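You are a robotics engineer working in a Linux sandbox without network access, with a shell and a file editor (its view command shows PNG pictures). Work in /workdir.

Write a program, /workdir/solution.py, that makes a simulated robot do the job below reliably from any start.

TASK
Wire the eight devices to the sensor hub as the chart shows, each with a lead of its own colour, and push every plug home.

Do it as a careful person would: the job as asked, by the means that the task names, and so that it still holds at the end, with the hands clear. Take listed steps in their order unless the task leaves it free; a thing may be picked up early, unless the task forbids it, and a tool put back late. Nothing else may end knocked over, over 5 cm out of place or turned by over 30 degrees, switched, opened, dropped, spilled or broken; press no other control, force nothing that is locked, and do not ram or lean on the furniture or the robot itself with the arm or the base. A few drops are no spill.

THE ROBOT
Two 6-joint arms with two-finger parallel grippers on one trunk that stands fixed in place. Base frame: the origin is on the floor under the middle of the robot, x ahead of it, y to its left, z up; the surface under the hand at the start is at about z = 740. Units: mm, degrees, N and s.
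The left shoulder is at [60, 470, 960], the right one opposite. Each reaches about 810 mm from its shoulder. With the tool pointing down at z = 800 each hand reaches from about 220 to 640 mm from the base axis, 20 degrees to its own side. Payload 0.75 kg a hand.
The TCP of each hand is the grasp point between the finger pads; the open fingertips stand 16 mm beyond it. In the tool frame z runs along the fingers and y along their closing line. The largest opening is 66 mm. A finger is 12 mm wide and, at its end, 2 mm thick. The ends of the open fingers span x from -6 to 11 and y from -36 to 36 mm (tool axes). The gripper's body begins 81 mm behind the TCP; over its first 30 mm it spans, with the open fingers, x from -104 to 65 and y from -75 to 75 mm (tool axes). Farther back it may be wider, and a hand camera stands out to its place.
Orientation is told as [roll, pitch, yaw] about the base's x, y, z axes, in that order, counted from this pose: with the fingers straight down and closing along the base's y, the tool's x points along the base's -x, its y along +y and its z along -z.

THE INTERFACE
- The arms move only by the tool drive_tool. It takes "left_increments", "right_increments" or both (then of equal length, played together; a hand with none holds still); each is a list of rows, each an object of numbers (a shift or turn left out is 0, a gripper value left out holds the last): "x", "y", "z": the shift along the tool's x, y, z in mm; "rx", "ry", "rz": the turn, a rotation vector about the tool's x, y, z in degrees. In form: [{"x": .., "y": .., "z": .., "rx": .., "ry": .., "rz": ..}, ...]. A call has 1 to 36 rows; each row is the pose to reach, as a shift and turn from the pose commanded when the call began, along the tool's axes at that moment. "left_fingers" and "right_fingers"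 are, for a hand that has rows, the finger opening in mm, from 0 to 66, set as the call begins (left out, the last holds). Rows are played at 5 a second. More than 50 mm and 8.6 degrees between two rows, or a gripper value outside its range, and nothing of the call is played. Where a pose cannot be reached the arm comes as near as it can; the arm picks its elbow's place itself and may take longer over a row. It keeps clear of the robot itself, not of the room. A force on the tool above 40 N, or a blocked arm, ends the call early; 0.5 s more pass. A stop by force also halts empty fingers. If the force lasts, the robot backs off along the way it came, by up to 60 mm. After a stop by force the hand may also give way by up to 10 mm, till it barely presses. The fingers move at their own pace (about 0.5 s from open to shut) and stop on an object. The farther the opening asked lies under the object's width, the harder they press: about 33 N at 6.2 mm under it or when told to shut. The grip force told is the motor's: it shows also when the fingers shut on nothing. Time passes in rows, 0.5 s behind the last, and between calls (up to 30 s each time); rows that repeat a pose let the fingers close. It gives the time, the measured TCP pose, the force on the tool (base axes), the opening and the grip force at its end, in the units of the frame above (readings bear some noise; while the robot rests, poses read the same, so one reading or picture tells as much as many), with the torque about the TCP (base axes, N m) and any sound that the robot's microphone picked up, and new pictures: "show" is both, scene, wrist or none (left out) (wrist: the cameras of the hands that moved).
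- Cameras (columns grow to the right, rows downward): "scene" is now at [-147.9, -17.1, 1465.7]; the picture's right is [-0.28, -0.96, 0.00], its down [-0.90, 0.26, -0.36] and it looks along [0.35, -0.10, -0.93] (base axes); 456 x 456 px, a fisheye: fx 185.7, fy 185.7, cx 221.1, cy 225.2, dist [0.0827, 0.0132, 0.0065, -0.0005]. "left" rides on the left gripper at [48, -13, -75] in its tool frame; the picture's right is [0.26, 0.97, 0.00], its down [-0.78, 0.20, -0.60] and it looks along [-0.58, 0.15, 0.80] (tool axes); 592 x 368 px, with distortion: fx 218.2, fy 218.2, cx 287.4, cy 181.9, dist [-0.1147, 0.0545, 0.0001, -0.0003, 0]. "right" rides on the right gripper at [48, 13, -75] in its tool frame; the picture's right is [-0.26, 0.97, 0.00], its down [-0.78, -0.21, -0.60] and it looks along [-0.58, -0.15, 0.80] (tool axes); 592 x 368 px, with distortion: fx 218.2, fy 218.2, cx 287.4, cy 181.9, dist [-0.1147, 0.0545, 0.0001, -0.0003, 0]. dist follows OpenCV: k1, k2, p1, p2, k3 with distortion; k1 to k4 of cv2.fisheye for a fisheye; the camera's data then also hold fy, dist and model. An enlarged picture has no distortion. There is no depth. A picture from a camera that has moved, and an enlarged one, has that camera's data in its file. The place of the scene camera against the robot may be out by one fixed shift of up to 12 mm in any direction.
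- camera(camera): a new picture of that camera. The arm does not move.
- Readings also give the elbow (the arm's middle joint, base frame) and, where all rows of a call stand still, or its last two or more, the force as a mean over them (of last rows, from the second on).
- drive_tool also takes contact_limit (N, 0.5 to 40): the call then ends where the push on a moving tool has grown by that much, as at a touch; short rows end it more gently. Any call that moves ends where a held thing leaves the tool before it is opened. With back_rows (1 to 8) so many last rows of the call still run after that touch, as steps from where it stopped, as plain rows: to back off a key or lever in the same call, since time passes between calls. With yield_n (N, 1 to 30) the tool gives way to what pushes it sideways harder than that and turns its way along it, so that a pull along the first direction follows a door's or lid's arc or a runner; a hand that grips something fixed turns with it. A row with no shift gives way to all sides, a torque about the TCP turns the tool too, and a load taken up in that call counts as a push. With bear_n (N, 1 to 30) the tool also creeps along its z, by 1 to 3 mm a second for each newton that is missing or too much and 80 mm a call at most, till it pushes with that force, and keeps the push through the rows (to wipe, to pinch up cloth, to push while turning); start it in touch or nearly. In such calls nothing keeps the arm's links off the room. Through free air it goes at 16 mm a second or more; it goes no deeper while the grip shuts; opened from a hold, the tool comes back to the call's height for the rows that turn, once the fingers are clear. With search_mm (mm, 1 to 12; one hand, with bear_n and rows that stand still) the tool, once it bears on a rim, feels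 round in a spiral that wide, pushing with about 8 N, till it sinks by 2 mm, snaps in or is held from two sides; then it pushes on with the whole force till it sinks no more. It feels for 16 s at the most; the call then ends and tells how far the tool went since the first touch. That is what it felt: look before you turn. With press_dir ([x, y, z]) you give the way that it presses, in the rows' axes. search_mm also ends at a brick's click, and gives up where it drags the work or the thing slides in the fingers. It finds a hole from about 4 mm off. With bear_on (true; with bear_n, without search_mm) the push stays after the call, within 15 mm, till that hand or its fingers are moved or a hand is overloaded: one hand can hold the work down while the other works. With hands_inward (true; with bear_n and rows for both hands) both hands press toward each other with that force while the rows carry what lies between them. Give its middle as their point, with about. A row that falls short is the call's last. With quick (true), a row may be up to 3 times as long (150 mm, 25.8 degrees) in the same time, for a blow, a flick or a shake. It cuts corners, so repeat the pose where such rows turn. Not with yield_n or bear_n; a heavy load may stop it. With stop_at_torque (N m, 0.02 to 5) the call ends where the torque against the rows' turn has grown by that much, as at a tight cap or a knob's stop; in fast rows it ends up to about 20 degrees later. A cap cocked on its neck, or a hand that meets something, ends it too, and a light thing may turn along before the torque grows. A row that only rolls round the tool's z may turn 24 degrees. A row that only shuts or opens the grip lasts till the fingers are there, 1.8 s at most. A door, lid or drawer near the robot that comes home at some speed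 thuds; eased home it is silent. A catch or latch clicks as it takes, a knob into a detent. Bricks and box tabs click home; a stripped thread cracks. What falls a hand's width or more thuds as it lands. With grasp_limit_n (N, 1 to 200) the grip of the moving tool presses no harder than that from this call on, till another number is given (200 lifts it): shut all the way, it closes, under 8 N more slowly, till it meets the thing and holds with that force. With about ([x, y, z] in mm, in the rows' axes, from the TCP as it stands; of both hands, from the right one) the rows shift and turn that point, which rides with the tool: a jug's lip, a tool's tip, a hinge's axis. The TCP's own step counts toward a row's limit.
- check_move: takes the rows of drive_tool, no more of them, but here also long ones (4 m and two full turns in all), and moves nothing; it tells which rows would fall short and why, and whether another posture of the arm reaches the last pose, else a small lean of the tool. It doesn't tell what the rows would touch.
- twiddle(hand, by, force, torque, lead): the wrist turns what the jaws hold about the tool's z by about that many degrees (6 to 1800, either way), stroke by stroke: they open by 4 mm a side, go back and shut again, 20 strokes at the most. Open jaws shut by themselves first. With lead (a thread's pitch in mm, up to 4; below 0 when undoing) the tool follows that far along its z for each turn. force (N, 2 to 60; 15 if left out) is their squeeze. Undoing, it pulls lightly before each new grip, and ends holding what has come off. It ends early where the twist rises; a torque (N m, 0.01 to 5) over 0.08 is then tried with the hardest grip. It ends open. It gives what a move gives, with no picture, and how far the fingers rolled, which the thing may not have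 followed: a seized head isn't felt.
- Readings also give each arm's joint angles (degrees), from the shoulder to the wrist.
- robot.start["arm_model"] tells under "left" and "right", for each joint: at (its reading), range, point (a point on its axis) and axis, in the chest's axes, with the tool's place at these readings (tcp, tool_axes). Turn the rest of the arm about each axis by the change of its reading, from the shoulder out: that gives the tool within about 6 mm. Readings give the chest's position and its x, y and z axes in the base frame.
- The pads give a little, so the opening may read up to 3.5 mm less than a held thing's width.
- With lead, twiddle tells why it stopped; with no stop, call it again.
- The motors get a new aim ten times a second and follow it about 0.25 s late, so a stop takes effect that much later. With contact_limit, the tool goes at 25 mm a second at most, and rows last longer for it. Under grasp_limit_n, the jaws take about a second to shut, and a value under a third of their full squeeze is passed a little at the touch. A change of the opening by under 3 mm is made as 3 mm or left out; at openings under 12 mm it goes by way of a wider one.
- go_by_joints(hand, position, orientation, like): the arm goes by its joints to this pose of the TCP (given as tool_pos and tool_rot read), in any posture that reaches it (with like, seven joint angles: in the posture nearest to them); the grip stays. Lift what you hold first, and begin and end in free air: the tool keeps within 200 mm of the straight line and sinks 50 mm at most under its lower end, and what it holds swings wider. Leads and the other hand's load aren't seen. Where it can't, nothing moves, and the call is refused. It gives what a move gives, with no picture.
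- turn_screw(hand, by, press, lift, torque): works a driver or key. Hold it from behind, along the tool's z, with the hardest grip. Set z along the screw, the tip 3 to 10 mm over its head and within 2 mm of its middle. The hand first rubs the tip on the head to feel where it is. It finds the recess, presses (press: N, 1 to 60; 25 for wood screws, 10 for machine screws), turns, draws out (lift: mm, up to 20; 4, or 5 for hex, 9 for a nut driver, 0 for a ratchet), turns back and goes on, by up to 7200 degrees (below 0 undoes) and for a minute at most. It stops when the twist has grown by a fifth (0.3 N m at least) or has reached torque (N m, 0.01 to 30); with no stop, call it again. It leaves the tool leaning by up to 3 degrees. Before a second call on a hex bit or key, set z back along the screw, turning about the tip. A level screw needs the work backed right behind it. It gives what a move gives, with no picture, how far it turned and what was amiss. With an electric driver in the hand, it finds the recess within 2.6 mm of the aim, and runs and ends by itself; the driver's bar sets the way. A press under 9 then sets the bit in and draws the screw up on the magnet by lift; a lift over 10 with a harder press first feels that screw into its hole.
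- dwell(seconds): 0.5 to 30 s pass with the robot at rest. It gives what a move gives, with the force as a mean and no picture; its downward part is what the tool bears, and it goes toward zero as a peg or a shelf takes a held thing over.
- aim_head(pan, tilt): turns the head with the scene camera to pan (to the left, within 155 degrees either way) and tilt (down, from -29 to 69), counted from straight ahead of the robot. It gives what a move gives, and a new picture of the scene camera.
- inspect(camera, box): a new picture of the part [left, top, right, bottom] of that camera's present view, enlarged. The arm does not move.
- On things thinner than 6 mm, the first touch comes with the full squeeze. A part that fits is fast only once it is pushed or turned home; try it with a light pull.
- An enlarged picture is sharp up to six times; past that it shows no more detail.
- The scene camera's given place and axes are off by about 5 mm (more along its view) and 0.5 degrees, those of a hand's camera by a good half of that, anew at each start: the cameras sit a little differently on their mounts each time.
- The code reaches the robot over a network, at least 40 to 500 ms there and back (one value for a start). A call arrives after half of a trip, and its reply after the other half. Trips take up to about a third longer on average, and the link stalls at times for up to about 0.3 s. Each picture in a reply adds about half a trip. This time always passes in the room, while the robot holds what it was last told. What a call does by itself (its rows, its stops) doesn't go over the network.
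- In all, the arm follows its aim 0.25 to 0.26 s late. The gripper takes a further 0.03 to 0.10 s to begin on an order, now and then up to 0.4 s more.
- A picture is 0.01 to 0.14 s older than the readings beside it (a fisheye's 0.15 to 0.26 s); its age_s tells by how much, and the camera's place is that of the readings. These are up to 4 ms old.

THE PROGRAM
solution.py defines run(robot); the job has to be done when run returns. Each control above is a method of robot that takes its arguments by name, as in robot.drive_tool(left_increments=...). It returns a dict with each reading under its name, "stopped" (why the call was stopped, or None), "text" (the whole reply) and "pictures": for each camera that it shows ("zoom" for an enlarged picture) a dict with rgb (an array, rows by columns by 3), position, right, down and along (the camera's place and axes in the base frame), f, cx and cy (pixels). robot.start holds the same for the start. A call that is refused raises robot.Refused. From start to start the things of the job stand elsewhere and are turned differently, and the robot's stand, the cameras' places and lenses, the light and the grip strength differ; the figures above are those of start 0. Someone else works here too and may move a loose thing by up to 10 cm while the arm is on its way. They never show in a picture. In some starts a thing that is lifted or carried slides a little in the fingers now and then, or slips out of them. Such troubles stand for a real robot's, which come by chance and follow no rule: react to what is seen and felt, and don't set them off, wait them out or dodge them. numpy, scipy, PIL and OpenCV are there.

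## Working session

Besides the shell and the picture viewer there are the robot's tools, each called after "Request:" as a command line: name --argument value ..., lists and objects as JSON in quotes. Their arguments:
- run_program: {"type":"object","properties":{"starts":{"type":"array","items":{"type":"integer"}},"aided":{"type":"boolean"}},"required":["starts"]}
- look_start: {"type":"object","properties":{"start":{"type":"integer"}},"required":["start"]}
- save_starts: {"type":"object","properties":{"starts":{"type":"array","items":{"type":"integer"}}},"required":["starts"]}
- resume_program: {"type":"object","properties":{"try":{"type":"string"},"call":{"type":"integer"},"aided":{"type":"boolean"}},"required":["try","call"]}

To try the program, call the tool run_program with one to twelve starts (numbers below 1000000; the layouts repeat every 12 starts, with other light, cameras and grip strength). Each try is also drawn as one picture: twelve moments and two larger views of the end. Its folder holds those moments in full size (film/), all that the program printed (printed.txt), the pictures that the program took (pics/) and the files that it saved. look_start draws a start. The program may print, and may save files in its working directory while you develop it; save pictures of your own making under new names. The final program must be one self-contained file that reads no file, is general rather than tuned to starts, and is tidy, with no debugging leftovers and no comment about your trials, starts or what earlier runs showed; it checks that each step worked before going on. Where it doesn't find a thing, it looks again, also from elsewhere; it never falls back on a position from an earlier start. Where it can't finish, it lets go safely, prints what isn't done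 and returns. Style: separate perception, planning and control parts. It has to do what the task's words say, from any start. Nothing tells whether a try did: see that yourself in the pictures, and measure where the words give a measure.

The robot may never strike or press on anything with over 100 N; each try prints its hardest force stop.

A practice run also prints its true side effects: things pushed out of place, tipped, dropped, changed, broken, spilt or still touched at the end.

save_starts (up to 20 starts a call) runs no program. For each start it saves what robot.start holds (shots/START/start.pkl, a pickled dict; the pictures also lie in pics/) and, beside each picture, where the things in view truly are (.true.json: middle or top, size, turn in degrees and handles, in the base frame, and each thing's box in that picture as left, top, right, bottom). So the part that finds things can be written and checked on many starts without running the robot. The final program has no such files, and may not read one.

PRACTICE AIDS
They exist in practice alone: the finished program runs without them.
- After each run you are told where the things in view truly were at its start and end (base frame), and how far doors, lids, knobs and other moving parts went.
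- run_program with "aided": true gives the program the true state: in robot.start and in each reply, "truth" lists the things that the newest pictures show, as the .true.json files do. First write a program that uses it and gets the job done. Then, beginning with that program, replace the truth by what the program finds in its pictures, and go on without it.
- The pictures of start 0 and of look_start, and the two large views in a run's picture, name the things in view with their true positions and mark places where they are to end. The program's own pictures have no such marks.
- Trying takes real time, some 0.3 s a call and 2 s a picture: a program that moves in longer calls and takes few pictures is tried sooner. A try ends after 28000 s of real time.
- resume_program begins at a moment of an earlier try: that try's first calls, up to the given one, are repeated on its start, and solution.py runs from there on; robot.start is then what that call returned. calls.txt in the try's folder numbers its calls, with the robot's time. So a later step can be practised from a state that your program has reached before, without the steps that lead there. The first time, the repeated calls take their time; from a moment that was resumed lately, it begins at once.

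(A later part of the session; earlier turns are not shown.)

```bash
cd /workdir; cat src/40_control.py
```

```text
# ======================================================================================
# Control: the arms and the head
# ======================================================================================

def between(start, goal, pace, turn_pace=7.0):
    """Poses on the straight way from start to goal, ending with the goal."""
    change = difference(goal, start)
    count = max(1, math.ceil(np.linalg.norm(change[:3]) / pace), math.ceil(np.linalg.norm(change[3:]) / turn_pace))
    return [pose(start[:3, 3] + change[:3] * k / count, turn(change[3:] * k / count) @ start[:3, :3])
            for k in range(1, count + 1)]


class Joints:
    """Commands that make up for the sag, the friction and the softness of an arm's joints."""
    SAG = np.array([0, 0.7, 0.25, 0, 0, 0])
    FRICTION = np.array([0.23, 0.15, 0.07, 0, 0, 0])
    LOADED_FRICTION = np.array([0, 0.55, 0.55, 0, 0, 0])
    STIFFNESS = np.array([1.2, 4.6, 4.5, 1.0, 2.3, 0.6])

    def __init__(self, kinematics):
        self.kinematics = kinematics
        self.trim, self.sense, self.last = np.zeros(6), np.zeros(6), None

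    def slacken(self, joints):
        """Takes it that the arm rests here, with no joint pulling either way."""
        self.sense, self.last = np.zeros(6), joints + self.trim

    def follow(self, joints):
        """Notes which way each joint turns to get here."""
        motion = joints + self.trim - self.last
        turning = np.abs(motion) > 0.02
        self.sense = np.where(turning, np.sign(motion), self.sense)
        self.last = self.last + motion * turning

    def strive(self, joints, way):
        """Takes it that each joint pulls as it does when the tool moves this way."""
        self.sense = np.sign(np.linalg.solve(self.kinematics.jacobian(joints), np.r_[way, 0, 0, 0]))

    def command(self, joints, force=np.zeros(3), point=np.zeros(3)):
        """The pose to command for these joint angles and for a force on a point, in the base frame."""
        loads = self.kinematics.loads(joints)
        _, points, axes = self.kinematics.chain(joints)
        torques = (np.cross(point - points, force) * axes).sum(1) / 1000
        friction = self.FRICTION + self.LOADED_FRICTION * np.abs(loads)
        return self.kinematics.forward(joints + self.trim - self.SAG * loads + self.sense * friction + torques / self.STIFFNESS)

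    def learn(self, joints, miss):
        """Trims the first three joints by most of what the tool missed its goal by."""
        error = np.linalg.solve(self.kinematics.jacobian(joints)[:3, :3], miss)
        self.trim[:3] = np.clip(self.trim[:3] + 0.7 * np.clip(error, -0.8, 0.8), -1.5, 1.5)


class Arm:
    """One arm with its gripper and camera, moved by true poses in the rack frame."""
    LONGEST_LEAD = 84.0

    def __init__(self, robot, side):
        start = robot.start
        self.robot, self.side, self.sign = robot, side, 1 if side == 'left' else -1
        self.kinematics = Kinematics(start['arm_model'][side], pose(start['chest position'], np.transpose(start['chest axes'])))
        self._read(start)
        self.motors = Joints(self.kinematics)
        self.motors.slacken(self.joints)
        self.aim, self.aim_known, self.snapped = self.reading, False, False
        self.wide_view = View(start['pictures'][side])
        self.calibration = Calibration(self.kinematics, np.eye(4), inverse(self.reading) @ self.wide_view.pose)
        self.rest = pose((200, 470 * self.sign, 1000), FINGERS_DOWN)

    def _read(self, reply):
        rotation = Rotation.from_euler('xyz', reply[f'{self.side}_tool_rot'], degrees=True).as_matrix()
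        self.reading = pose(reply[f'{self.side}_tool_pos'], rotation @ FINGERS_DOWN)
        told = np.array(reply[f'{self.side}_joint angles'], float)[self.kinematics.used]
        exact = self.kinematics.solve(self.reading, told)
        self.joints = told if exact is None or np.abs(exact - told).max() > 3 else exact
        self.width = reply[f'{self.side}_gripper_width']
        self.force = np.linalg.norm(reply[f'{self.side}_ft_force'])

    @property
    def tool(self):
        return self.calibration.tool(self.joints)

    def _call(self, control, **arguments):
        try:
            reply = control(**arguments)
        except self.robot.Refused as refusal:
            raise Trouble(f'the {self.side} arm refused a move ({refusal})') from refusal
        self._read(reply)
        return reply

    def _drive(self, aims, fingers=None):
        options = {} if fingers is None else {f'{self.side}_fingers': float(fingers)}
        for first in range(0, len(aims), 36):
            part = aims[first:first + 36]
            rows = [dict(zip(('x', 'y', 'z', 'rx', 'ry', 'rz'), difference(inverse(self.aim) @ aim, np.eye(4)).tolist()))
                    for aim in part]
            reply = self._call(self.robot.drive_tool, **{f'{self.side}_increments': rows}, **options)
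            self.snapped |= 'snap' in reply['text']
            self.aim, options = part[-1], {}
            if reply['stopped']:
                self.aim, self.aim_known = self.reading, False
                self.motors.slacken(self.joints)
                raise Trouble(f'the {self.side} arm was stopped ({reply["stopped"]})')

    def _joints_at(self, tool, near):
        joints = self.calibration.joints(tool, near)
        if joints is None or (joints < self.kinematics.limits[:, 0]).any() or (joints > self.kinematics.limits[:, 1]).any():
            raise Trouble(f'the {self.side} arm cannot reach a pose')
        self.motors.follow(joints)
        return joints

    def move(self, *goals, pace=40.0, fingers=None, hold=1, learn=False):
        """Goes through the goals in straight lines; gives the shift by which it missed the last.

        A move that is to learn from that miss has to end gently and in free air.
        """
        joints, tool, aims = self.joints, self.tool, [self.aim]
        for goal in goals:
            for waypoint in between(tool, goal, 30.0, 10.0):
                joints = self._joints_at(waypoint, joints)
            aims += between(aims[-1], self.motors.command(joints), pace)
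            tool = goal
        self._drive(aims[1:] + aims[-1:] * hold, fingers)
        miss = tool[:3, 3] - self.tool[:3, 3]
        if learn:
            self.motors.learn(joints, miss @ self.calibration.base[:3, :3])
        return miss

    def press(self, steps, point):
        """Plays (pose, force) steps: a point of the tool frame pushes into the rack with that force.

        The shoulder's upright joint is soft, and a command too far ahead of the tool counts as
        a blocked arm. Where that threatens, a side force takes some of the load off this joint.
        """
        to_base, aims = inverse(self.calibration.base), [self.aim]
        for tool, force in steps:
            joints = self._joints_at(tool, self.joints)
            self.motors.strive(joints, to_base[:3, 0])
            for side in np.arange(0, 14, 0.5):
                aim = self.motors.command(joints, to_base[:3, :3] @ (force, -self.sign * side, 0), apply(to_base @ tool, point))
                if np.linalg.norm(aim[:3, 3] - self.kinematics.forward(joints)[:3, 3]) < self.LONGEST_LEAD:
                    break
            aims += between(aims[-1], aim, 40.0)
        self._drive(aims[1:] + aims[-1:])

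    def relax(self, fingers=None):
        """Stays where it is without pushing any way."""
        self.motors.slacken(self.joints)
        aims = between(self.aim, self.motors.command(self.joints), 20.0, 3.0)
        self._drive(aims + aims[-1:], fingers)

    def set_fingers(self, width):
        self._drive([self.aim] * 3, width)

    def park(self):
        """Goes to rest beside the table, out of the head camera's way."""
        with contextlib.suppress(Trouble):
            self._drive(between(self.aim, self.rest, 45.0, 8.0))
        if not self.aim_known or np.linalg.norm(self.reading[:3, 3] - self.rest[:3, 3]) > 40:
            self._call(self.robot.go_by_joints, hand=self.side, position=self.rest[:3, 3].tolist(), orientation=[0, 0, 0],
                       like=np.insert(self.kinematics.solve(self.rest, self.kinematics.home), 2, 0.0).tolist())
        self.aim, self.aim_known = self.rest, True
        self.motors.slacken(self.joints)

    def picture(self):
        """The whole picture of the hand's camera, as the readings place it."""
        return View(self.robot.camera(camera=self.side)['pictures'][self.side])

    def look(self, points, margin):
        """An enlarged view of these points of the rack frame."""
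        wide = copy.copy(self.wide_view)
        wide.pose = self.tool @ self.calibration.mount
        return self.calibration.place(enlarge(self.robot, self.side, wide, points, margin), self.joints)


def enlarge(robot, camera, wide, points, margin):
    """An enlarged picture of what a camera's wide view shows of the points."""
    pixels, size = wide.project(points).reshape(-1, 2), np.array(wide.rgb.shape[1::-1])
    low, high = np.clip(pixels.min(0) - margin, 0, size - 20), np.clip(pixels.max(0) + margin, 20, size)
    return View(robot.inspect(camera=camera, box=[int(v) for v in (*low, *high)])['pictures']['zoom'])


class Head:
    """The head camera, which keeps its aim once it has found the rack."""
    AIMS = ((0, 50), (0, 42), (15, 50), (-15, 50), (0, 58))

    def __init__(self, robot):
        self.robot, self.wide, self.frame = robot, None, None

    def look(self, points, margin=4):
        return enlarge(self.robot, 'scene', self.wide.moved(self.frame), points, margin).moved(self.frame)

    def find_rack(self, pan, tilt):
        """Aims the head and fixes the rack frame; gives the Face and the links of the chart."""
        self.wide = View(self.robot.aim_head(pan=pan, tilt=tilt)['pictures']['scene'])
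        rough = find_hub(enlarge(self.robot, 'scene', self.wide, [(450, 350, 740), (680, -350, 840), (680, 350, 840)], 4))
        if rough is None:
            raise Trouble('the hub is not in view')
        self.frame = inverse(rough)
        views = [self.look([(0, y + dy, z) for dy in (-165, 165) for z in (20, 110)]) for y in (290, -290, 0)]
        views = [view.moved(rough) for view in views]
        self.frame = fit_head(views, rough)
        if self.frame is None:
            raise Trouble('the sockets are not in view')
        views = [view.moved(self.frame) for view in views]
        chart = [self.look([(CHART_X, y + dy, z) for dy in (-160, 160) for z in (160, 310)]) for y in (150, -150)]
        return Face(views), read_chart(chart + views)

    def base(self):
        """The robot's base frame in the rack frame, roughly."""
        rack = inverse(self.frame)
        return inverse(pose((*rack[:2, 3], TABLE_Z), turn(turn_vector(rack[:3, :3]) * Z)))

    def table(self):
        """A new map of the table, with the row of sockets."""
        return TableMap([self.look([(x, y + dy, z) for x, z in ((-325, 0), (0, 56)) for dy in (-175, 175)], 1)
                         for y in (345, -345, 0)])


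# ======================================================================================
# Control: handling the plugs
# ======================================================================================

class Hand:
    """What one arm does with plugs."""
    CARRY_Z = 78.0
    SIGHTING_POSES = ((-110, 380, 120, 0, 22, 0), (-75, 240, 100, -25, 25, 0), (-55, 170, 90, 0, 25, 0),
                      (-130, 60, 90, -15, 28, 0), (-65, 10, 100, 0, 25, 33), (-100, 150, 160, 0, 25, 20),
                      (-115, 230, 90, 20, 22, 0), (-60, 340, 95, 0, 22, 0))
    ENTRY = ((0, 0), (2.5, 0), (2.5, 0), (2.5, 0), (3, 3), (4, 6), (5, 9))
    PUSHES = ((14, 3.0), (17.5, 5.5), (20, 5.5), (22.5, 5.5), (25, 5.5), (27, 5.5))

    def __init__(self, arm):
        self.arm, self.held, self.grip = arm, None, None

    def calibrate(self, face, base):
        """Looks at the rack from several poses to learn where the hand truly is."""
        arm, sign = self.arm, self.arm.sign
        arm.calibration = calibration = Calibration(arm.kinematics, base, arm.calibration.given_mount)
        for x, y, z, heading, lean, roll in self.SIGHTING_POSES:
            tool = pose((x, sign * y, z), tool_rotation(sign * heading, lean, -sign * roll))
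            while calibration.posture(tool)[0] > 565:
                tool = shifted(tool, 10 * sign * Y)
            arm.move(tool, hold=2)
            view = arm.picture()
            matches = face.match(calibration.place(view, arm.joints))
            if matches:
                calibration.sights.append((view, arm.joints, *matches))
                calibration.fit()
        arm.park()
        if len(calibration.sights) < 4:
            raise Trouble(f'the {arm.side} hand does not see the rack')

    def overview(self, y):
        """A map of a part of the table from the hand's camera."""
        views = []
        for x, z, lean, near, far in ((-272, 215, 0, -325, -175), (-186, 230, 15, -185, 0)):
            self.arm.move(pose((x, y, z), tool_rotation(0, lean)), hold=2)
            views.append(self.arm.look([(x, y + dy, 0) for x in (near, far) for dy in (-150, 150)], 0))
        self.arm.park()
        return TableMap(views)

    def holds(self):
        """Whether the fingers are shut on the plug, or on its cable if that is what they took."""
        return self.held is not None and (11.5 if self.grip.overhang < 1 else 1.0) < self.arm.width < 16.5

    def _look_at(self, plug, margin, *others):
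        ends = plug.at(np.array([-31.0, 30.0]))
        return self.arm.look([*(ends + 8 * Y), *(ends - 8 * Y), *others], margin)

    def _find(self, plug, colour):
        """Measures a lying plug from close by; tells whether it is there."""
        view = self._look_at(plug, 16)
        seen = fit_plug(view, Plug(np.r_[plug.centre[:2], PLUG_RADIUS], direction(plug.heading)), Z, (4, 4, 1.5, 5, 2), 7)
        if seen.score < 0.56 or not looks_like(view, seen, colour):
            return False
        plug.centre, plug.axis = seen.centre, seen.axis
        return True

    def take(self, plug, colour, grip):
        """Takes a plug from the table and lifts it. A plug that is fetched by its cable may be hidden."""
        arm, self.grip = self.arm, grip
        arm.snapped = False
        tool = grip.on(plug)
        arm.move(backed(tool, 110), backed(tool, 70), backed(tool, 58), fingers=OPENING, hold=2, learn=True)
        if not self._find(plug, colour) and grip.overhang < 1:
            raise NoPlug('a plug is not where it was seen')
        tool = grip.on(plug)
        arm.move(backed(tool, 30), backed(tool, 20), learn=True)
        for height in (8, 0):
            if arm.move(backed(tool, height))[2] < -4.5:
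                raise Trouble('the fingers landed on something')
        held = plug.moved(inverse(arm.tool))
        self.held = Plug(held.centre * (1, 0, 1), unit(held.axis * (1, 0, 1)))
        arm.set_fingers(0)
        if not self.holds():
            self.held = None
            raise Trouble('the fingers missed a plug')
        arm.move(backed(tool, 15), self._above(tool), pace=20)

    def _above(self, tool):
        """The pose at carrying height that lies back along the fingers from a pose at the table."""
        return backed(tool, (self.CARRY_Z + self.grip.overhang / 2 - PLUG_RADIUS) / -tool[2, 2])

    def _tip(self):
        return apply(self.arm.tool, self.held.at(PLUG_HALF))

    def _carry(self, *goals):
        """Draws the lifted plug clear of the rack and takes it through the goals; gives the miss at the last."""
        clear = shifted(self.arm.tool, min(-55 - self._tip()[0], 0) * X)
        miss = self.arm.move(clear, *goals, pace=25, hold=2, learn=True)
        if not self.holds():
            raise Trouble('a plug slipped out of the fingers')
        return np.linalg.norm(miss)

    def _sight(self, socket):
        """Measures the held plug anew; gives the hole's offset as the hand sees it."""
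        tool = self.arm.tool
        guess = self.held.moved(tool)
        view = self._look_at(guess, 5, socket_point(socket) + 10 * Z)
        up = np.cross(guess.axis, tool[:3, 1])
        seen = fit_plug(view, guess, up, (2.5, 1, 1.2, 1, 2), 3)
        if seen.score < 0.6:
            seen = max(seen, fit_plug(view, guess, up, (6, 1, 4, 1, 7), 10), key=lambda plug: plug.score)
        if seen.score > 0.45:
            self.held = seen.moved(inverse(tool))
        hole = find_hole(view, socket, self.held.moved(tool))
        return np.zeros(2) if hole is None else hole

    def seat(self, socket):
        """Brings the held plug to the socket, finds the hole, pushes the plug home and lets go."""
        arm, search = self.arm, HoleSearch()

        def at(depth, offset=(0, 0)):
            return holding(self.held, socket_point(socket) + (depth, *offset), self.grip.socket_roll)

        if self._carry(at(-55, (0, self.CARRY_Z - SOCKET_Z)), at(-34, (0, 4)), at(-24), at(-16)) > 8:
            raise Trouble('a cable holds the hand back')
        for _ in range(6):
            hole = self._sight(socket)
            aim = hole + search.best()
            if not self.holds() or not np.isfinite(strain(arm, at(SEAT_DEPTH), 590)):
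                raise Trouble('a plug has turned in the fingers')
            for depth in (-9, -5, -2.5):
                if np.abs(arm.move(at(depth, aim), learn=True)[1:]).max() < 0.5 and depth > -9:
                    break
            arm.press([(at(depth, aim), force) for depth, force in self.ENTRY], self.held.at(PLUG_HALF))
            entry = self._tip() - socket_point(socket)
            entered = self._push_home()
            arm.relax()
            if arm.snapped:
                return self.let_go()
            if not entered:
                search.missed(entry[1:] - hole)
            arm.move(at(-22, aim), at(-15, aim), learn=True)
        raise Trouble('a plug does not go into its socket')

    def _push_home(self):
        """Pushes ever harder till the plug is heard to snap in; tells whether it had entered the hole at all."""
        arm = self.arm
        for force, least_depth in self.PUSHES:
            if arm.snapped or arm.force > 35:
                break
            if self._tip()[0] < least_depth:
                return False
            arm.press([(holding(self.held, self._tip() + X, self.grip.socket_roll), force)] * 2, self.held.at(PLUG_HALF))
        return True

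    def let_go(self):
        """Opens the fingers a little and draws them away."""
        arm = self.arm
        arm.relax()
        arm.set_fingers(OPENING)
        self.held = None
        arm.move(backed(arm.tool, 20), backed(arm.tool, 70), pace=20)

    def lay(self, place):
        """Lays the held plug down and lets go; one that dangles is trailed backwards as it comes down."""
        tool, trail = self.grip.on(place), 0.3 * self.grip.overhang * place.axis
        self._carry(shifted(self._above(tool), trail), shifted(backed(tool, 25), trail / 2), backed(tool, 12))
        self.arm.move(shifted(tool, 1.5 * Z))
        self.let_go()

    def abandon(self, place):
        """Ends a step that went wrong: a plug that is still in the fingers goes back to this place."""
        with contextlib.suppress(Trouble):
            if self.holds() and not self.arm.snapped:
                self.arm.relax()
                return self.lay(place)
        with contextlib.suppress(Trouble):
            self.let_go()
        self.held = None
```

```bash
cd /workdir; cat src/50_job.py; cat dev/rec.py dev/st.sh dev/mk.sh
```

```text
# ======================================================================================
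# The job
# ======================================================================================

class Job:
    MOST_STEPS = 70

    def __init__(self, robot):
        self.head = Head(robot)
        self.arms = [Arm(robot, side) for side in ('left', 'right')]
        self.hands = {arm: Hand(arm) for arm in self.arms}
        self.links, self.leads, self.phantoms, self.table = [], [], [], None
        self.planner = Planner(self.arms, self.leads)

    def prepare(self):
        """Finds the rack, reads the chart and calibrates the hands; if that fails, from another aim of the head."""
        for aim in Head.AIMS:
            for arm in self.arms:
                arm.park()
            try:
                face, self.links = self.head.find_rack(*aim)
                for hand in self.hands.values():
                    hand.calibrate(face, self.head.base())
                return
            except Trouble as trouble:
                print(f'Looking again: {trouble}.')
        raise Trouble('the rack or the chart cannot be made out')

    def find_leads(self):
        for places in ((), (), (300, 0, -300), (150, -150, 380, -380)):
            self.table = self.head.table()
            for y in places:
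                self.look_closer(y)
            self.leads[:] = [lead for colour in self.table.plugs for lead in
                             LeadFinder(self.table, colour).discover(sum(link.colour == colour for link in self.links))]
            if len(self.leads) == len(self.links):
                return assign_links(self.leads, self.links)
        self.leads.clear()
        raise Trouble('the leads cannot be told apart')

    def look_closer(self, y):
        """Adds to the map the plugs that a hand's camera sees about this place."""
        with contextlib.suppress(Trouble):
            for colour, plugs in self.hands[self.arms[0 if y > 0 else 1]].overview(y).plugs.items():
                self.table.plugs[colour] += plugs

    def track_leads(self):
        for colour in self.table.plugs:
            leads = [lead for lead in self.leads if lead.colour == colour and lead.loose()]
            if leads:
                LeadFinder(self.table, colour, self.phantoms).update(leads)

    def survey(self):
        """Checks that the seated plugs are still in their sockets, and finds the loose ones anew."""
        self.table = self.head.table()
        for lead in self.leads:
            for plug in lead.seated():
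                if plug.socket in self.table.empty_sockets:
                    print(f'A plug of {lead.link} has come out.')
                    plug.socket, plug.centre, lead.roam = None, plug.centre - 60 * X, 150.0
        self.track_leads()

    def next_step(self):
        """The next step; a lead whose plugs cannot be made out is looked for from nearer, then put off."""
        while self.planner.queue():
            lead = self.planner.queue()[0]
            last_seen = np.clip(lead.loose()[0].centre[1], -380, 380)
            for y in (None, last_seen, (lead.link.device + lead.link.port) / 2):
                if y is not None:
                    self.look_closer(y)
                    self.track_leads()
                step = self.planner.next_step(self.table)
                if step:
                    return step
            lead.failures += Planner.PATIENCE
            lead.roam = 150.0
            self.survey()
        return None

    def perform(self, step):
        lead, plug, hand = step.lead, step.plug, self.hands[step.grip.arm]
        lead.shifts += step.socket is None
        try:
            hand.take(plug, lead.colour, step.grip)
            if step.socket is None:
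                hand.lay(step.place)
                plug.centre, plug.axis = step.place.centre, step.place.axis
            else:
                hand.seat(step.socket)
        except Trouble as trouble:
            print(f'Trying again: {trouble}.')
            lead.failures += 1
            self.planner.setbacks.append((plug.frame @ step.grip.spot)[:3, 3])
            if isinstance(trouble, NoPlug):
                self.phantoms.append(plug.centre)
            hand.abandon(plug)
        if step.socket is not None and hand.arm.snapped:
            lead.plugs[lead.plugs.index(plug)] = Plug.seated(step.socket)
        lead.roam = 50.0
        hand.arm.park()

    def work(self):
        self.prepare()
        self.find_leads()
        for _ in range(self.MOST_STEPS):
            step = self.next_step()
            if step is None:
                return
            self.perform(step)
            self.survey()

    def report(self):
        done = [lead.link for lead in self.leads if not lead.loose()]
        for link in self.links:
            if link not in done:
                print(f'Not done: {link}.')
        print(f'{len(done)} of {len(DEVICE_Y)} devices are wired.')


def run(robot):
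    job = Job(robot)
    try:
        job.work()
    except Trouble as trouble:
        print(f'Giving up: {trouble}.')
    job.report()


import pickle, time, traceback, random
np.set_printoptions(suppress=True,linewidth=200,precision=2)
class Rec:
    def __init__(s,robot): s._r=robot; s.start=robot.start; s.Refused=robot.Refused; s.n=0; s.clock=0; s.last=robot.start; s.log=[]
    def __getattr__(s,n):
        f=getattr(s._r,n)
        def g(**k):
            r=f(**k); s.n+=1; s.clock=r.get('clock',s.clock)
            if 'left_tool_pos' in r: s.last=r
            s.log.append((n,k,{a:b for a,b in r.items() if a not in('pictures','arm_model')}))
            h=[l for l in r.get('text','').split('\n') if 'heard' in l]
            if h or r.get('stopped'): note('   !',h,r.get('stopped'))
            return r
        return g
G={}
def note(*a):
    if 'out' not in G: G['out']=open('out.txt','w')
    print(G['robot'].n,'%.0fs'%G['robot'].clock,*a,file=G['out'],flush=True)
def keep(tag,**k):
    if 'data' not in G: G['data']=open('data.pkl','wb')
    pickle.dump(dict(tag=tag,n=G['robot'].n,**k),G['data']); G['data'].flush()
def pv(v): return dict(v.__dict__,rgb=cv2.imencode('.png',v.rgb)[1])
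def pl(p): return (p.centre,p.axis,p.score,p.socket)
def ps(p): return '(%.0f,%.0f,%.0f h%.0f s%.2f)'%(*p.centre,p.heading,p.score) if p.socket is None else '[%d]'%p.socket
def pleads(L): return [dict(colour=l.colour,plugs=[pl(p) for p in l.plugs],link=l.link and (l.link.device,l.link.port),cable=l.cable,roam=l.roam,failures=l.failures,shifts=l.shifts) for l in L]
def hook(owner,name,before=None,after=None):
    d=owner if isinstance(owner,dict) else None; f=d[name] if d else getattr(owner,name)
    def g(*a,**k):
        if before: before(*a,**k)
        r=f(*a,**k)
        if after: after(r,*a,**k)
        return r
    if d: d[name]=g
    else: setattr(owner,name,g)
def _fit(r,v,g,up,sp,reach): keep('fit',view=pv(v),guess=pl(g),up=up,spread=sp,reach=reach,result=pl(r),truth=G['robot'].last.get('truth')); note('  fit',r.centre-g.centre,np.degrees(r.axis-g.axis),'z %.1f score %.2f'%(r.centre[2],r.score))
hook(globals(),'fit_plug',after=_fit)
hook(globals(),'find_hole',after=lambda r,v,y,p:note('  hole',r,'tip',p.at(27.5)-socket_point(y)))
hook(TableMap,'__init__',before=lambda s,views:keep('table',views=[pv(v) for v in views],leads=pleads(G['job'].leads)))
def _leads(r,job,*a,**k):
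    keep('leads',leads=pleads(job.leads))
    note('leads',' | '.join('%d:'%(DEVICE_Y.index(l.link.device)+1)+' '.join(map(ps,l.plugs))+(' ?' if l.cable is None else '') for l in sorted(job.leads,key=lambda l:-l.link.device) if l.loose()))
hook(Job,'track_leads',after=_leads); hook(Job,'find_leads',after=_leads); hook(Job,'look_closer',before=lambda j,y:note('CLOSER',y))
hook(Job,'__init__',before=lambda s,r:G.update(job=s))
hook(Hand,'calibrate',after=lambda r,h,*a:note('calibrated',[len(s[2]) for s in h.arm.calibration.sights],h.arm.calibration.values))
def _step(j,s):
    g=s.grip; note('STEP',DEVICE_Y.index(s.lead.link.device)+1,g.arm.side,ps(s.plug),'->',s.socket if s.place is None else ps(s.place),'spot %.0f lean %d roll %d/%d hazard %.1f cost %.1f'%(g.overhang*np.sign(g.spot[0,3]),g.lean,g.roll,g.socket_roll,g.hazard,g.cost))
hook(Job,'perform',before=_step)
hook(Hand,'take',after=lambda r,h,*a:note('  width',h.arm.width))
hook(Hand,'seat',after=lambda r,h,*a:note('SEATED'))
def _F(a): return np.array(G['robot'].last[a.side+'_ft_force'])
hook(Arm,'move',after=lambda r,a,*g,**k:note('    move',g[-1][:3,3],'miss',r,'F',_F(a),'trim',a.motors.trim[:3],'j4 %.0f'%a.joints[4]))
hook(Arm,'press',after=lambda r,a,st,pt:note('    press',st[-1][1],'tip',apply(a.tool,pt),'F',_F(a),'lead %.0f'%np.linalg.norm(a.aim[:3,3]-a.reading[:3,3])))
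hook(Trouble,'__init__',before=lambda s,*a:note('TROUBLE',*a))
Job.MOST_STEPS=44
_run=run
def run(robot):
    G['robot']=robot=Rec(robot)
    try: _run(robot)
    except Exception: note(traceback.format_exc()); raise
    finally: keep('log',log=robot.log,start={k:v for k,v in robot.start.items() if k!='pictures'}); note('END')
#!/bin/bash
# st.sh run start: steps and troubles
grep -E "STEP|TROUBLE|pop|CLOSER|Traceback" runs/$1_start$2/out.txt | sed -E 's/the commanded pose.*//; s/\(stopped in //; s/the force on the tool passed its limit at/F/; s/\(the readings.*//' | cut -c1-150
#!/bin/bash
# mk.sh [extra files]: builds solution.py (and /tmp/sol.py for offline tests)
cd /workdir; cat src/*.py > /tmp/sol.py; cat src/*.py "$@" > solution.py
```

```bash
cd /workdir; cat src/25_leads.py
```

```text
# ======================================================================================
# Perception: the leads on the table
# ======================================================================================

@dataclass(eq=False)
class Plug:
    """A plug's middle and the unit vector towards its tip."""
    centre: np.ndarray
    axis: np.ndarray
    score: float = 1.0
    socket: float = None

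    @classmethod
    def seated(cls, y):
        return cls(socket_point(y) + (SEAT_DEPTH - PLUG_HALF) * X, X, socket=y)

    @property
    def heading(self):
        return float(heading_of(self.axis))

    @property
    def frame(self):
        """Its place and heading as a pose on the table."""
        return pose(self.centre * (1, 1, 0), turn(self.heading * Z))

    def at(self, along):
        return self.centre + np.multiply.outer(along, self.axis)

    def moved(self, frame):
        return Plug(apply(frame, self.centre), frame[:3, :3] @ self.axis, self.score)


@dataclass(eq=False)
class Lead:
    """Two plugs, the cable's course between them if known, and how far they may have moved since they were seen."""
    colour: str
    plugs: list
    link: Link = None
    cable: np.ndarray = None
    roam: float = 8.0
    failures: int = 0
    shifts: int = 0

    def loose(self):
        return [plug for plug in self.plugs if plug.socket is None]

    def seated(self):
        return [plug for plug in self.plugs if plug.socket is not None]

    def course(self, plug):
        """The cable's course from this plug on, as far as it is known."""
        if self.cable is None:
            return plug.at(-PLUG_HALF - Trail.STRIDE * np.arange(1, 8))
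        first, last = np.linalg.norm(self.cable[[0, -1]] - plug.at(-PLUG_HALF), axis=1)
        return self.cable if first < last else self.cable[::-1]


def plug_radius(along):
    return np.interp(along, *PLUG_OUTLINE.T, left=CABLE_RADIUS, right=0.0)


class TableMap:
    """The table in front of the rack as seen from above."""
    STEP = 1.5
    RIDGE_ANGLES = 18
    HIDDEN_BEFORE_X = -318.0

    def __init__(self, views):
        self.grid = Grid.level(-165, 0, 195, 530, self.STEP, PLUG_RADIUS)
        fine = Grid(self.grid.point(-0.25, -0.25), self.grid.down / 2, self.grid.right / 2, 2 * np.array(self.grid.shape))
        image, seen = mosaic(views, fine)
        self.image = cv2.resize(image, self.grid.shape[::-1], interpolation=cv2.INTER_AREA)
        self.seen = seen[::2, ::2] & (self.grid.points()[..., 0] > self.HIDDEN_BEFORE_X)
        self.eye = views[0].eye
        self.light = np.log(self.image.max(2) + 12.0).astype(np.float32)
        self.light[~seen[::2, ::2]] = np.median(self.light[self.seen])
        layers = self._layers()
        self.things = self._things(layers)
        self.ridges = self._ridges(layers)
        self.plugs = self._plugs()
        self.empty_sockets = {point[1] for view in views for point, _ in find_holes(view, 2)}

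    def _kernel_axes(self, heading, size):
        x, y = -np.mgrid[-size:size + 1, -size:size + 1] * self.STEP
        cos, sin = direction(heading)[:2]
        return x * cos + y * sin, y * cos - x * sin

    def _layers(self):
        """For each colour, how much each place stands out from the table in it (0 to 1)."""
        table = cv2.morphologyEx(cv2.medianBlur(self.light, 5), cv2.MORPH_OPEN, np.ones((17, 17), np.uint8))
        table = cv2.blur(table, (17, 17))
        yellow = np.clip((yellowness(self.image) - 0.2) / 0.3, 0, 1)
        return {'yellow': yellow, 'grey': np.clip((self.light - table - 0.08) / 0.3, 0, 1) * (1 - yellow)}

    def _things(self, layers):
        """The points of the map, short of the rail, at which something other than the table shows."""
        points = self.grid.points()
        labels, _ = ndimage.label((sum(layers.values()) > 0.7) & self.seen & (points[..., 0] < -14), np.ones((3, 3)))
        return points[(labels > 0) & (np.bincount(labels.ravel())[labels] > 8)]

    def _ridges(self, layers):
        """For each colour and direction, how much each place looks like a piece of cable (0 to 1)."""
        ridges = {colour: [] for colour in layers}
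        for heading in np.arange(self.RIDGE_ANGLES) * 180 / self.RIDGE_ANGLES:
            along, across = self._kernel_axes(heading, 7)
            middle, *sides = (np.exp(-(along / 5.5) ** 2 - ((across - t) / 1.2) ** 2) for t in (0, -4.5, 4.5))
            for colour, layer in layers.items():
                core, left, right = (cv2.filter2D(layer, -1, k / k.sum()) for k in (middle, *sides))
                ridges[colour].append(core - 0.45 * np.minimum(left, right) - 0.25 * np.maximum(left, right))
        return {colour: np.clip(np.array(stack) / 0.75, 0, 1) for colour, stack in ridges.items()}

    def _plugs(self):
        """Whatever looks like a loose plug, by colour. A doubtful one is listed both ways round."""
        light = self.light - self.light.mean()
        headings, scores = np.arange(0, 360, 10), []
        for heading in headings:
            along, across = self._kernel_axes(heading, 29)
            inside = np.clip((plug_radius(along) - np.abs(across)) / self.STEP + 0.5, 0, 1) * (along < PLUG_HALF)
            weight = (np.abs(across) < 13) * (np.abs(along + 3) < 37) * np.where((along > 6.5) & (inside > 0), 0.6, 1.0)
            shape = inside - (inside * weight).sum() / weight.sum()
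            spread = cv2.filter2D(light ** 2, -1, weight) - cv2.filter2D(light, -1, weight) ** 2 / weight.sum()
            norm = np.sqrt((shape ** 2 * weight).sum() * (np.maximum(spread, 0) + weight.sum() * 0.05 ** 2))
            scores.append(cv2.filter2D(light, -1, shape * weight) / norm)
        scores = np.array(scores)
        tops = (scores == ndimage.maximum_filter(scores, (7, 11, 11), mode=('wrap', 'nearest', 'nearest'))) & (scores > 0.45)
        found = {colour: [] for colour in self.ridges}
        for k, i, j in sorted(zip(*np.nonzero(tops)), key=lambda index: -scores[index]):
            before, top, after = scores[[k - 1, k, (k + 1) % len(headings)], i, j]
            heading = headings[k] + 5 * (after - before) / (2 * top - before - after + 1e-9)
            plug = Plug(self.grid.point(i, j), direction(heading), float(top))
            body = self.cells(plug.at(np.arange(-14, 5, 2.0)))
            if plug.at(np.array([-20, 20]))[:, 0].max() < -5 and self.seen[body].all():
                fan = heading + np.arange(-24, 25, 6)
                tails = plug.at(-PLUG_HALF) - np.multiply.outer([6, 12, 18, 24], direction(fan))
                names = [colour_name(colour) for colour in self.image[body]]
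                for colour in found:
                    if names.count(colour) >= 3:
                        doubt = 0.35 * self.lack_of_cable(colour, tails, fan).min(1).mean() + 0.1 * (names.count(colour) < 5)
                        found[colour].append(replace(plug, score=plug.score - doubt))
        return {colour: sorted((plug for plug in plugs if plug.score > 0.45), key=lambda plug: -plug.score)[:14]
                for colour, plugs in found.items()}

    def cells(self, points):
        return tuple(np.clip(np.round(v).astype(int), 0, n - 1) for v, n in zip(self.grid.pixel(points), self.grid.shape))

    def lack_of_cable(self, colour, points, headings):
        """0 where a cable of this colour runs through the point along the heading, 1 where none does."""
        cells = self.cells(points)
        layer = np.round(np.asarray(headings) * self.RIDGE_ANGLES / 180).astype(int) % self.RIDGE_ANGLES
        return np.where(self.seen[cells], (1 - self.ridges[colour][(layer, *cells)]) ** 2, 0.2)

    def at_height(self, points, z=PLUG_RADIUS):
        """Slides points along their lines of sight to a height; by default to where they show on the map."""
        sight = points - self.eye
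        return self.eye + sight * ((z - self.eye[2]) / sight[..., 2])[..., None]


class Trail:
    """The likely courses of a cable from a plug to about its middle, found by a beam search."""
    STRIDE, WIDTH, LEEWAY = 4.0, 400, 10
    BENDS = np.array([0, -4, 4, -9, 9, -16, 16, -26, 26.0])

    def __init__(self, table, plug, colour):
        start, behind = table.at_height(plug.at(np.array([-PLUG_HALF, -PLUG_HALF - 5])))
        heading = heading_of(behind - start)
        places = start + np.outer([0, -1.5, 1.5, -3, 3], direction(heading + 90))
        headings, turning, costs = np.full(5, heading), np.zeros(5), np.zeros(5)
        self.half = int((CABLE_LENGTH / 2 + (0 if plug.socket is None else 30)) / self.STRIDE)
        self.history, ends, self.end_index = [], [], []
        for count in range(self.half + self.LEEWAY):
            parents = np.repeat(np.arange(len(places)), len(self.BENDS))
            bends = np.tile(self.BENDS, len(places))
            headings = headings[parents] + bends
            places = places[parents] + self.STRIDE * direction(headings)
            costs = (costs[parents] + table.lack_of_cable(colour, places, headings)
                     + (bends / 35) ** 2 + ((bends - turning[parents]) / 30) ** 2)
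            order = np.argsort(costs)
            cells = np.round(places[:, :2] / 3) @ (1e5, 1e2) + np.round(headings % 360 / 12)
            keep = order[np.sort(np.unique(cells[order], return_index=True)[1])[:self.WIDTH]]
            places, headings, turning, costs = places[keep], headings[keep], bends[keep], costs[keep]
            self.history.append((places, parents[keep]))
            surplus = np.full(len(keep), (count + 1 - self.half) * self.STRIDE / 14)
            state = np.c_[places[:, :2] / 3, direction(headings)[:, :2] * 4, np.sqrt(costs), surplus]
            if count + 1 == self.half:
                self.middle = state
            if count + self.LEEWAY >= self.half:
                ends.append(state)
                self.end_index += [(count, k) for k in range(len(keep))]
        self.ends = cKDTree(np.vstack(ends))

    def _course(self, count, index):
        course = []
        for places, parents in self.history[count::-1]:
            course.append(places[index])
            index = parents[index]
        return np.array(course[::-1])

    def join(self, other):
        """Cost and course of the best cable from this plug to the other's."""
        gaps, partners = other.ends.query(self.middle * (1, 1, -1, -1, 0, 0), distance_upper_bound=8.0)
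        costs = gaps ** 2 + self.middle[:, 4] ** 2
        best = costs.argmin()
        if not np.isfinite(costs[best]):
            return np.inf, None
        return costs[best], np.vstack([self._course(self.half - 1, best), other._course(*other.end_index[partners[best]])[::-1]])


def overlapping(first, second):
    along = np.linspace(-14, 14, 8)
    return np.linalg.norm(first.at(along)[:, None] - second.at(along), axis=2).min() < 7


def count_near(points, point):
    return sum(np.linalg.norm((other - point)[:2]) < 8 for other in points)


def cheapest_disjoint(choices, clash):
    """One (cost, plugs, ...) from each list such that no two plugs clash and the sum of costs is least."""
    partial = [(0.0, (), ())]
    for options in choices:
        partial = sorted(((cost + option[0], used + option[1], chosen + (option,))
                          for cost, used, chosen in partial for option in options
                          if not any((a, b) in clash for a in used for b in option[1])),
                         key=lambda entry: entry[0])[:300]
    return partial[0][2] if partial else ()


class LeadFinder:
    """Tells which plugs on a map of the table belong to which lead of one colour."""
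    WORST_CABLE, UNSEEN = 30.0, 15.0

    def __init__(self, table, colour, phantoms=()):
        """Phantoms are places at which a close look found no plug."""
        self.table, self.colour = table, colour
        self.plugs = [replace(plug, score=plug.score - 0.08 * count_near(phantoms, plug.centre)) for plug in table.plugs[colour]]
        self.plugs = [plug for plug in self.plugs if plug.score > 0.45]
        self.trails = {plug: Trail(table, plug, colour) for plug in self.plugs}
        self.clash = {(a, b) for a in self.plugs for b in self.plugs if overlapping(a, b)}
        self.cables = {}

    def _cable(self, first, second):
        if (first, second) not in self.cables:
            if first not in self.trails:
                self.trails[first] = Trail(self.table, first, self.colour)
            cost, course = self.trails[first].join(self.trails[second])
            self.cables[first, second] = (cost, course) if cost < self.WORST_CABLE else (self.WORST_CABLE, None)
        return self.cables[first, second]

    def _pairs(self):
        return [pair for pair in itertools.combinations(self.plugs, 2) if pair not in self.clash]

    @staticmethod
    def _doubt(plug):
        return 35 * max(0.82 - plug.score, 0)

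    def discover(self, count):
        """So many leads, of which nothing is known yet; the two plugs of an unused lead lie close."""
        options = []
        for pair in self._pairs():
            cost, course = self._cable(*pair)
            apart = np.linalg.norm(pair[0].centre - pair[1].centre)
            if course is not None:
                options.append((cost + sum(map(self._doubt, pair)) + min(apart, 200) / 30, pair, course))
        chosen = cheapest_disjoint([options] * count, self.clash)
        return [Lead(self.colour, list(pair), cable=course) for _, pair, course in chosen]

    def _options(self, lead):
        def moved(old, new):
            shift = np.linalg.norm(new.centre - old.centre) + 25 * np.linalg.norm(new.axis - old.axis)
            return self._doubt(new) + 5 * math.log1p(shift / lead.roam)

        options, loose = [], lead.loose()
        if len(loose) == 2:
            for pair in self._pairs():
                cost, course = self._cable(*pair)
                for order in (pair, pair[::-1]):
                    options.append((cost + sum(map(moved, loose, order)), order, order, course))
            for plug, k in itertools.product(self.plugs, (0, 1)):
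                order = (plug, None) if k == 0 else (None, plug)
                options.append((self.WORST_CABLE + moved(loose[k], plug) + self.UNSEEN, (plug,), order, None))
        else:
            for plug in self.plugs:
                cost, course = self._cable(lead.seated()[0], plug)
                options.append((cost + moved(loose[0], plug), (plug,), (plug,), course))
        options = sorted(options, key=lambda option: option[0])[:25]
        return options + [(self.WORST_CABLE + self.UNSEEN * len(loose), (), (None,) * len(loose), None)]

    def update(self, leads):
        """Gives known leads the plugs that fit the cables' courses and their last places best."""
        chosen = cheapest_disjoint([self._options(lead) for lead in leads], self.clash)
        for lead, (_, _, found, course) in zip(leads, chosen):
            for old, new in zip(lead.loose(), found):
                old.score = 0.0 if new is None else new.score
                if new is not None:
                    old.centre, old.axis = new.centre, new.axis
            lead.cable = course
            if None not in found:
                lead.roam = Lead.roam



class Clutter:
    """Where cables and other plugs are around a plug that is to be taken.

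    What the loose plugs and their cables do not account for hangs from the sockets, at a
    height that one picture does not tell; so it counts at each height that it may have.
    """

    def __init__(self, table, leads, target):
        def covered(plug, course):
            along = np.arange(-PLUG_HALF, PLUG_HALF, 1.5)
            gaps, nearest = cKDTree(plug.at(along)).query(table.things)
            return (gaps < plug_radius(along)[nearest] + 4) | (cKDTree(course).query(table.things)[0] < 5.5)

        own, lying = np.zeros((2, len(table.things)), bool)
        for lead in leads:
            for plug in (plug for plug in lead.loose() if plug.score):
                lying |= covered(plug, lead.course(plug)[:56])
                if plug is target:
                    own = covered(plug, lead.course(plug)[:40])
        hanging = table.things[~lying]
        hanging = hanging[cKDTree(hanging).query_ball_point(hanging, 5.0, return_length=True) > 9]
        lowest, highest = np.interp(hanging[:, 0], (-150, -30), (3, 34)), np.interp(hanging[:, 0], (-260, -90), (16, 46))
        hanging = np.vstack([table.at_height(hanging, z) for z in np.linspace(lowest, highest, 3)])
        self.points = np.vstack([hanging, table.things[lying & ~own]])
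        self.weights = np.where(np.arange(len(self.points)) < len(hanging), 1.0, 0.5)
        self.plan = cKDTree(self.points[:, :2])
        self.seated = [plug for lead in leads for plug in lead.seated()]

    def around(self, point, reach):
        """The points within reach of a place, and how bad it is to catch each."""
        near = self.plan.query_ball_point(point[:2], reach)
        return self.points[near], self.weights[near]

    def clearance(self, points):
        return self.plan.query(points[..., :2])[0]
```

```bash
cd /workdir; cat src/28_close.py; cat dev/b4.py dev/c5.py dev/lg.py; for s in 26 27 29 30 31 32; do echo "== $s: $(grep -c STEP runs/018_start$s/out.txt) steps, $(grep -c TROUBLE runs/018_start$s/out.txt) troubles"; done
```

```text
# ======================================================================================
# Perception: a plug or a socket at close range
# ======================================================================================

def bilinear(image, pixels):
    pixels = np.asarray(pixels, np.float32)
    values = cv2.remap(image, pixels.reshape(len(pixels), -1, 2), None, cv2.INTER_LINEAR)
    return values.reshape(pixels.shape[:-1] + image.shape[2:])


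class Edges:
    """How strong an edge runs across a given direction anywhere in a picture, from 0 to 1."""

    def __init__(self, view, blur):
        image = cv2.GaussianBlur(np.log(view.rgb + np.float32(10)), (0, 0), blur)
        dv, du = (blur * slope for slope in np.gradient(image, axis=(0, 1)))
        self.tensor = np.dstack([(du * du).mean(2), 2 * (du * dv).mean(2), (dv * dv).mean(2)])

    def across(self, pixels, normals):
        """For pixels of shape (points, trials, 2) and one normal for each point."""
        weights = np.c_[normals[:, 0] ** 2, normals.prod(1), normals[:, 1] ** 2]
        slope = np.sqrt(np.maximum((bilinear(self.tensor, pixels) * weights[:, None]).sum(-1), 0))
        return slope / (slope + 0.04)


class PlugContour:
    """The rims and flanks that a plug shows to a camera above and behind it."""
    RIMS = ((27.6, 4.5), (17.3, 7.5), (6.4, 7.3), (-16.4, 4.9), (-27.5, 3.0))
    FLANKS = ((22.5, 26.5), (8.0, 16.0), (-13.0, 5.0), (-26.5, -21.0))

    @classmethod
    def curves(cls, plug, eye):
        offset = eye - plug.centre
        offset = offset - plug.axis * (offset @ plug.axis)
        up = unit(offset)
        side = np.cross(plug.axis, up)

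        def surface(along, radius, angle):
            return plug.at(along) + np.reshape(radius, (-1, 1)) * (np.outer(np.cos(angle), up) + np.outer(np.sin(angle), side))

        curves = [surface(along, radius, np.linspace(-1.15, 1.15, 16)) for along, radius in cls.RIMS]
        for ends, sign in itertools.product(cls.FLANKS, (-1, 1)):
            along = np.linspace(*ends, 8)
            radius = plug_radius(along)
            curves.append(surface(along, radius, sign * np.arccos(radius / np.linalg.norm(offset))))
        return curves

    @classmethod
    def project(cls, plug, view):
        """Pixels along the contour and the normals there."""
        curves = [view.project(curve) for curve in cls.curves(plug, view.eye)]
        tangents = unit(np.vstack([np.gradient(curve, axis=0) for curve in curves]))
        return np.vstack(curves), tangents[:, ::-1] * (1, -1)


def nearest_edges(edges, pixels, normals, reach):
    """The offset of the best edge along each normal, and its strength."""
    offsets = np.linspace(-reach, reach, 41)
    strength = edges.across(pixels[:, None] + offsets[:, None] * normals[:, None], normals)
    tops = np.pad((strength[:, 1:-1] >= strength[:, :-2]) & (strength[:, 1:-1] > strength[:, 2:]), ((0, 0), (1, 1)))
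    best = (strength * tops * np.exp(-(offsets / reach) ** 2)).argmax(1)
    index = np.arange(len(pixels))
    return offsets[best], (strength * tops)[index, best]


def fit_plug(view, guess, up, spread, reach):
    """Fits a plug's contour to an enlarged picture.

    The spread tells how far the guess may be out: along the plug, sideways and in the
    direction up (mm), then in yaw and pitch (degrees). The score is the share of the
    contour that was found.
    """
    side = unit(np.cross(up, guess.axis))
    frame = np.array([guess.axis, side, np.cross(guess.axis, side)])
    spread = np.array(spread, float)
    scale = view.focal[0] / np.linalg.norm(guess.centre - view.eye)

    def varied(values):
        return Plug(guess.centre + values[:3] @ frame, unit(np.r_[1, np.tan(np.radians(values[3:]))] @ frame))

    def settle(values):
        for window in (1.2, 0.8, 0.5, 0.35):
            pixels, normals = PlugContour.project(varied(values), view)
            offsets, strength = nearest_edges(fine, pixels, normals, window * scale)
            targets = pixels + offsets[:, None] * normals

            def errors(trial):
                return ((PlugContour.project(varied(trial), view)[0] - targets) * normals).sum(1) / scale

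            slopes = np.array([errors(values + 0.1 * d) - errors(values) for d in np.eye(5)]).T / 0.1
            misses, step = errors(values), np.zeros(5)
            for _ in range(6):
                weights = strength / (1 + ((misses + slopes @ step) / (0.3 * window)) ** 2) / 0.3 ** 2
                normal = slopes.T @ (slopes * weights[:, None]) + np.diag(spread ** -2)
                step = -np.linalg.solve(normal, slopes.T @ (weights * misses) + values / spread ** 2)
            values = values + step
        pixels, normals = PlugContour.project(varied(values), view)
        offsets, strength = nearest_edges(fine, pixels, normals, 0.5 * scale)
        plug = varied(values)
        plug.score = float(np.mean(np.minimum(strength / 0.3, 1) * np.exp(-(offsets / (0.3 * scale)) ** 2)))
        return plug.score - 0.004 * ((values / spread) ** 2).sum(), plug

    coarse, fine = Edges(view, 0.35 * scale), Edges(view, max(0.11 * scale, 1.0))
    shifts = np.array(list(itertools.product(np.arange(-reach, reach + 0.1, 0.5), repeat=2)))
    starts = []
    for angles in itertools.product(*(np.arange(-2 * s // 3 + 1, 2 * s // 3 + 1) * 3.0 for s in spread[3:])):
        values = np.r_[0, 0, 0, angles]
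        pixels, normals = PlugContour.project(varied(values), view)
        slopes = np.array([PlugContour.project(varied(values + d), view)[0] - pixels for d in np.eye(5)[:2]])
        scores = coarse.across(pixels[:, None] + np.einsum('sk,kpc->psc', shifts, slopes), normals).mean(0)
        starts.append((scores.max(), np.r_[shifts[scores.argmax()], 0, angles]))
    starts.sort(key=lambda start: -start[0])
    return max((settle(values) for _, values in starts[:3]), key=lambda result: result[0])[1]


def looks_like(view, plug, colour):
    """Whether a lying plug's body has this colour and is brighter than the table beside it."""
    body, *sides = (bilinear(view.rgb, view.project(plug.at(np.arange(-24.0, 4)) + offset))
                    for offset in (2 * Z, 13 * direction(plug.heading + 90), 13 * direction(plug.heading - 90)))
    names = [colour_name(sample) for sample in body]
    return names.count(colour) > len(names) / 3 and np.median(body.max(1)) > 1.15 * min(np.median(s.max(1)) for s in sides)


def find_hole(view, y, plug):
    """Sideways and upward offset of a socket's hole from where it is expected, or None.

    The held plug may hide a part of it.
    """
    step, reach = 0.15, 4.5
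    size, shift = int((reach + HOLE_RADIUS) / step) + 2, int(reach / step)
    grid = Grid.upright(y, SOCKET_Z, size * step, size * step, step)
    points = grid.points()
    image = cv2.GaussianBlur(np.log(view.sample(points)[0].max(2) + np.float32(10)), (0, 0), 1.3)
    sight = unit(points - view.eye)
    hidden = np.zeros(grid.shape, bool)
    for along in np.arange(5.0, PLUG_HALF - 1, 2.0):
        hidden |= np.linalg.norm(np.cross(sight, plug.at(along) - view.eye), axis=2) < plug_radius(along)
    slopes = np.array(np.gradient(image)) * ~hidden
    votes, angles = 0.0, np.radians(np.arange(0, 360, 6))
    for outward in np.c_[np.cos(angles), np.sin(angles)]:
        slope = np.tensordot(outward, slopes, 1)
        centre = size + outward[::-1] * HOLE_RADIUS / step
        votes += cv2.getRectSubPix((np.maximum(slope, 0) / (np.abs(slope) + 0.05)).astype(np.float32),
                                   (2 * shift + 1,) * 2, tuple(centre)) / len(angles)
    i, j, score = peak(votes)
    return (grid.point(i + size - shift, j + size - shift) - socket_point(y))[1:] if score > 0.18 else None


exec(open('dev/lg.py').read())
import sys
def topview(views,step=1.25):
    g=Grid.level(-135,0,165,480,step,PLUG_RADIUS); f=Grid(g.point(-.25,-.25),g.down/2,g.right/2,2*np.array(g.shape))
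    im=cv2.resize(mosaic(views,f)[0],g.shape[::-1],interpolation=cv2.INTER_AREA)
    return g,np.clip(255*(im/min(255,np.percentile(im,99.7)))**0.8,0,255).astype(np.uint8)[...,::-1].copy()
if __name__=='__main__':
    E=[e for e in load(sys.argv[1]) if e['tag']=='table']
    ims=[]
    for k in map(int,sys.argv[2].split(',')):
        if k>=len(E): continue
        g,im=topview([unpv(v) for v in E[k]['views']]); cv2.putText(im,'%d call %d'%(k,E[k]['n']),(5,255),0,.5,(0,255,0)); ims.append(im)
    if len(ims)%2: ims.append(ims[0]*0)
    cv2.imwrite('/tmp/m.png',np.vstack([np.hstack(ims[i:i+2]) for i in range(0,len(ims),2)])); print(len(E))
exec(open('dev/lg.py').read())
# c5.py dir n1,n2,...: the close views of the fits at these calls
E=load(sys.argv[1]); ims=[]
for n in map(int,sys.argv[2].split(',')):
    e=[e for e in E if e['tag']=='fit' and e['n']==n][-1]; v=unpv(e['view']); im=np.clip(255*(v.rgb[...,::-1]/255.)**.7,0,255).astype(np.uint8).copy()
    for p in PlugContour.project(Plug(*e['result'][:2]),v)[0][::2]: cv2.circle(im,(int(p[0]),int(p[1])),1,(0,0,255),-1)
    f=380/max(im.shape); im=cv2.resize(im,None,fx=f,fy=f,interpolation=cv2.INTER_AREA); o=np.zeros((380,380,3),np.uint8); o[:im.shape[0],:im.shape[1]]=im
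    cv2.putText(o,'%d s%.2f z%.0f'%(n,e['result'][2],e['result'][0][2]),(3,15),0,.5,(0,255,0)); ims.append(o)
while len(ims)%4: ims.append(ims[0]*0)
cv2.imwrite('/tmp/m.png',np.vstack([np.hstack(ims[i:i+4]) for i in range(0,len(ims),4)]))
import pickle,sys,numpy as np
exec(open('/tmp/sol.py').read())
np.set_printoptions(suppress=True,linewidth=200,precision=2)
def load(d):
    out=[]
    with open(d+'/data.pkl','rb') as f:
        while True:
            try: out.append(pickle.load(f))
            except EOFError: break
    return out
def reading(r,side): return pose(r[side+'_tool_pos'],Rotation.from_euler('xyz',r[side+'_tool_rot'],degrees=True).as_matrix()@FINGERS_DOWN)
def unpv(d):
    v=View.__new__(View); v.__dict__.update(d); v.rgb=cv2.imdecode(d['rgb'],1); return v
def aims(L):
    st=L['start']; aim={s:reading(st,s) for s in('left','right')}
    for n,(name,k,r) in enumerate(L['log'],1):
        if name=='go_by_joints': aim[k['hand']]=pose(k['position'],FINGERS_DOWN)
        if name=='drive_tool':
            s='left' if 'left_increments' in k else 'right'
            row=k[s+'_increments'][-1]; aim[s]=aim[s]@small_pose(np.array([row.get(c,0) for c in('x','y','z','rx','ry','rz')]))
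            yield n,s,aim[s],r,k
            if r['stopped']: aim[s]=reading(r,s)
== 26: 38 steps, 2 troubles
== 27: 38 steps, 6 troubles
== 29: 44 steps, 18 troubles
== 30: 37 steps, 2 troubles
== 31: 31 steps, 0 troubles
== 32: 36 steps, 9 troubles
```

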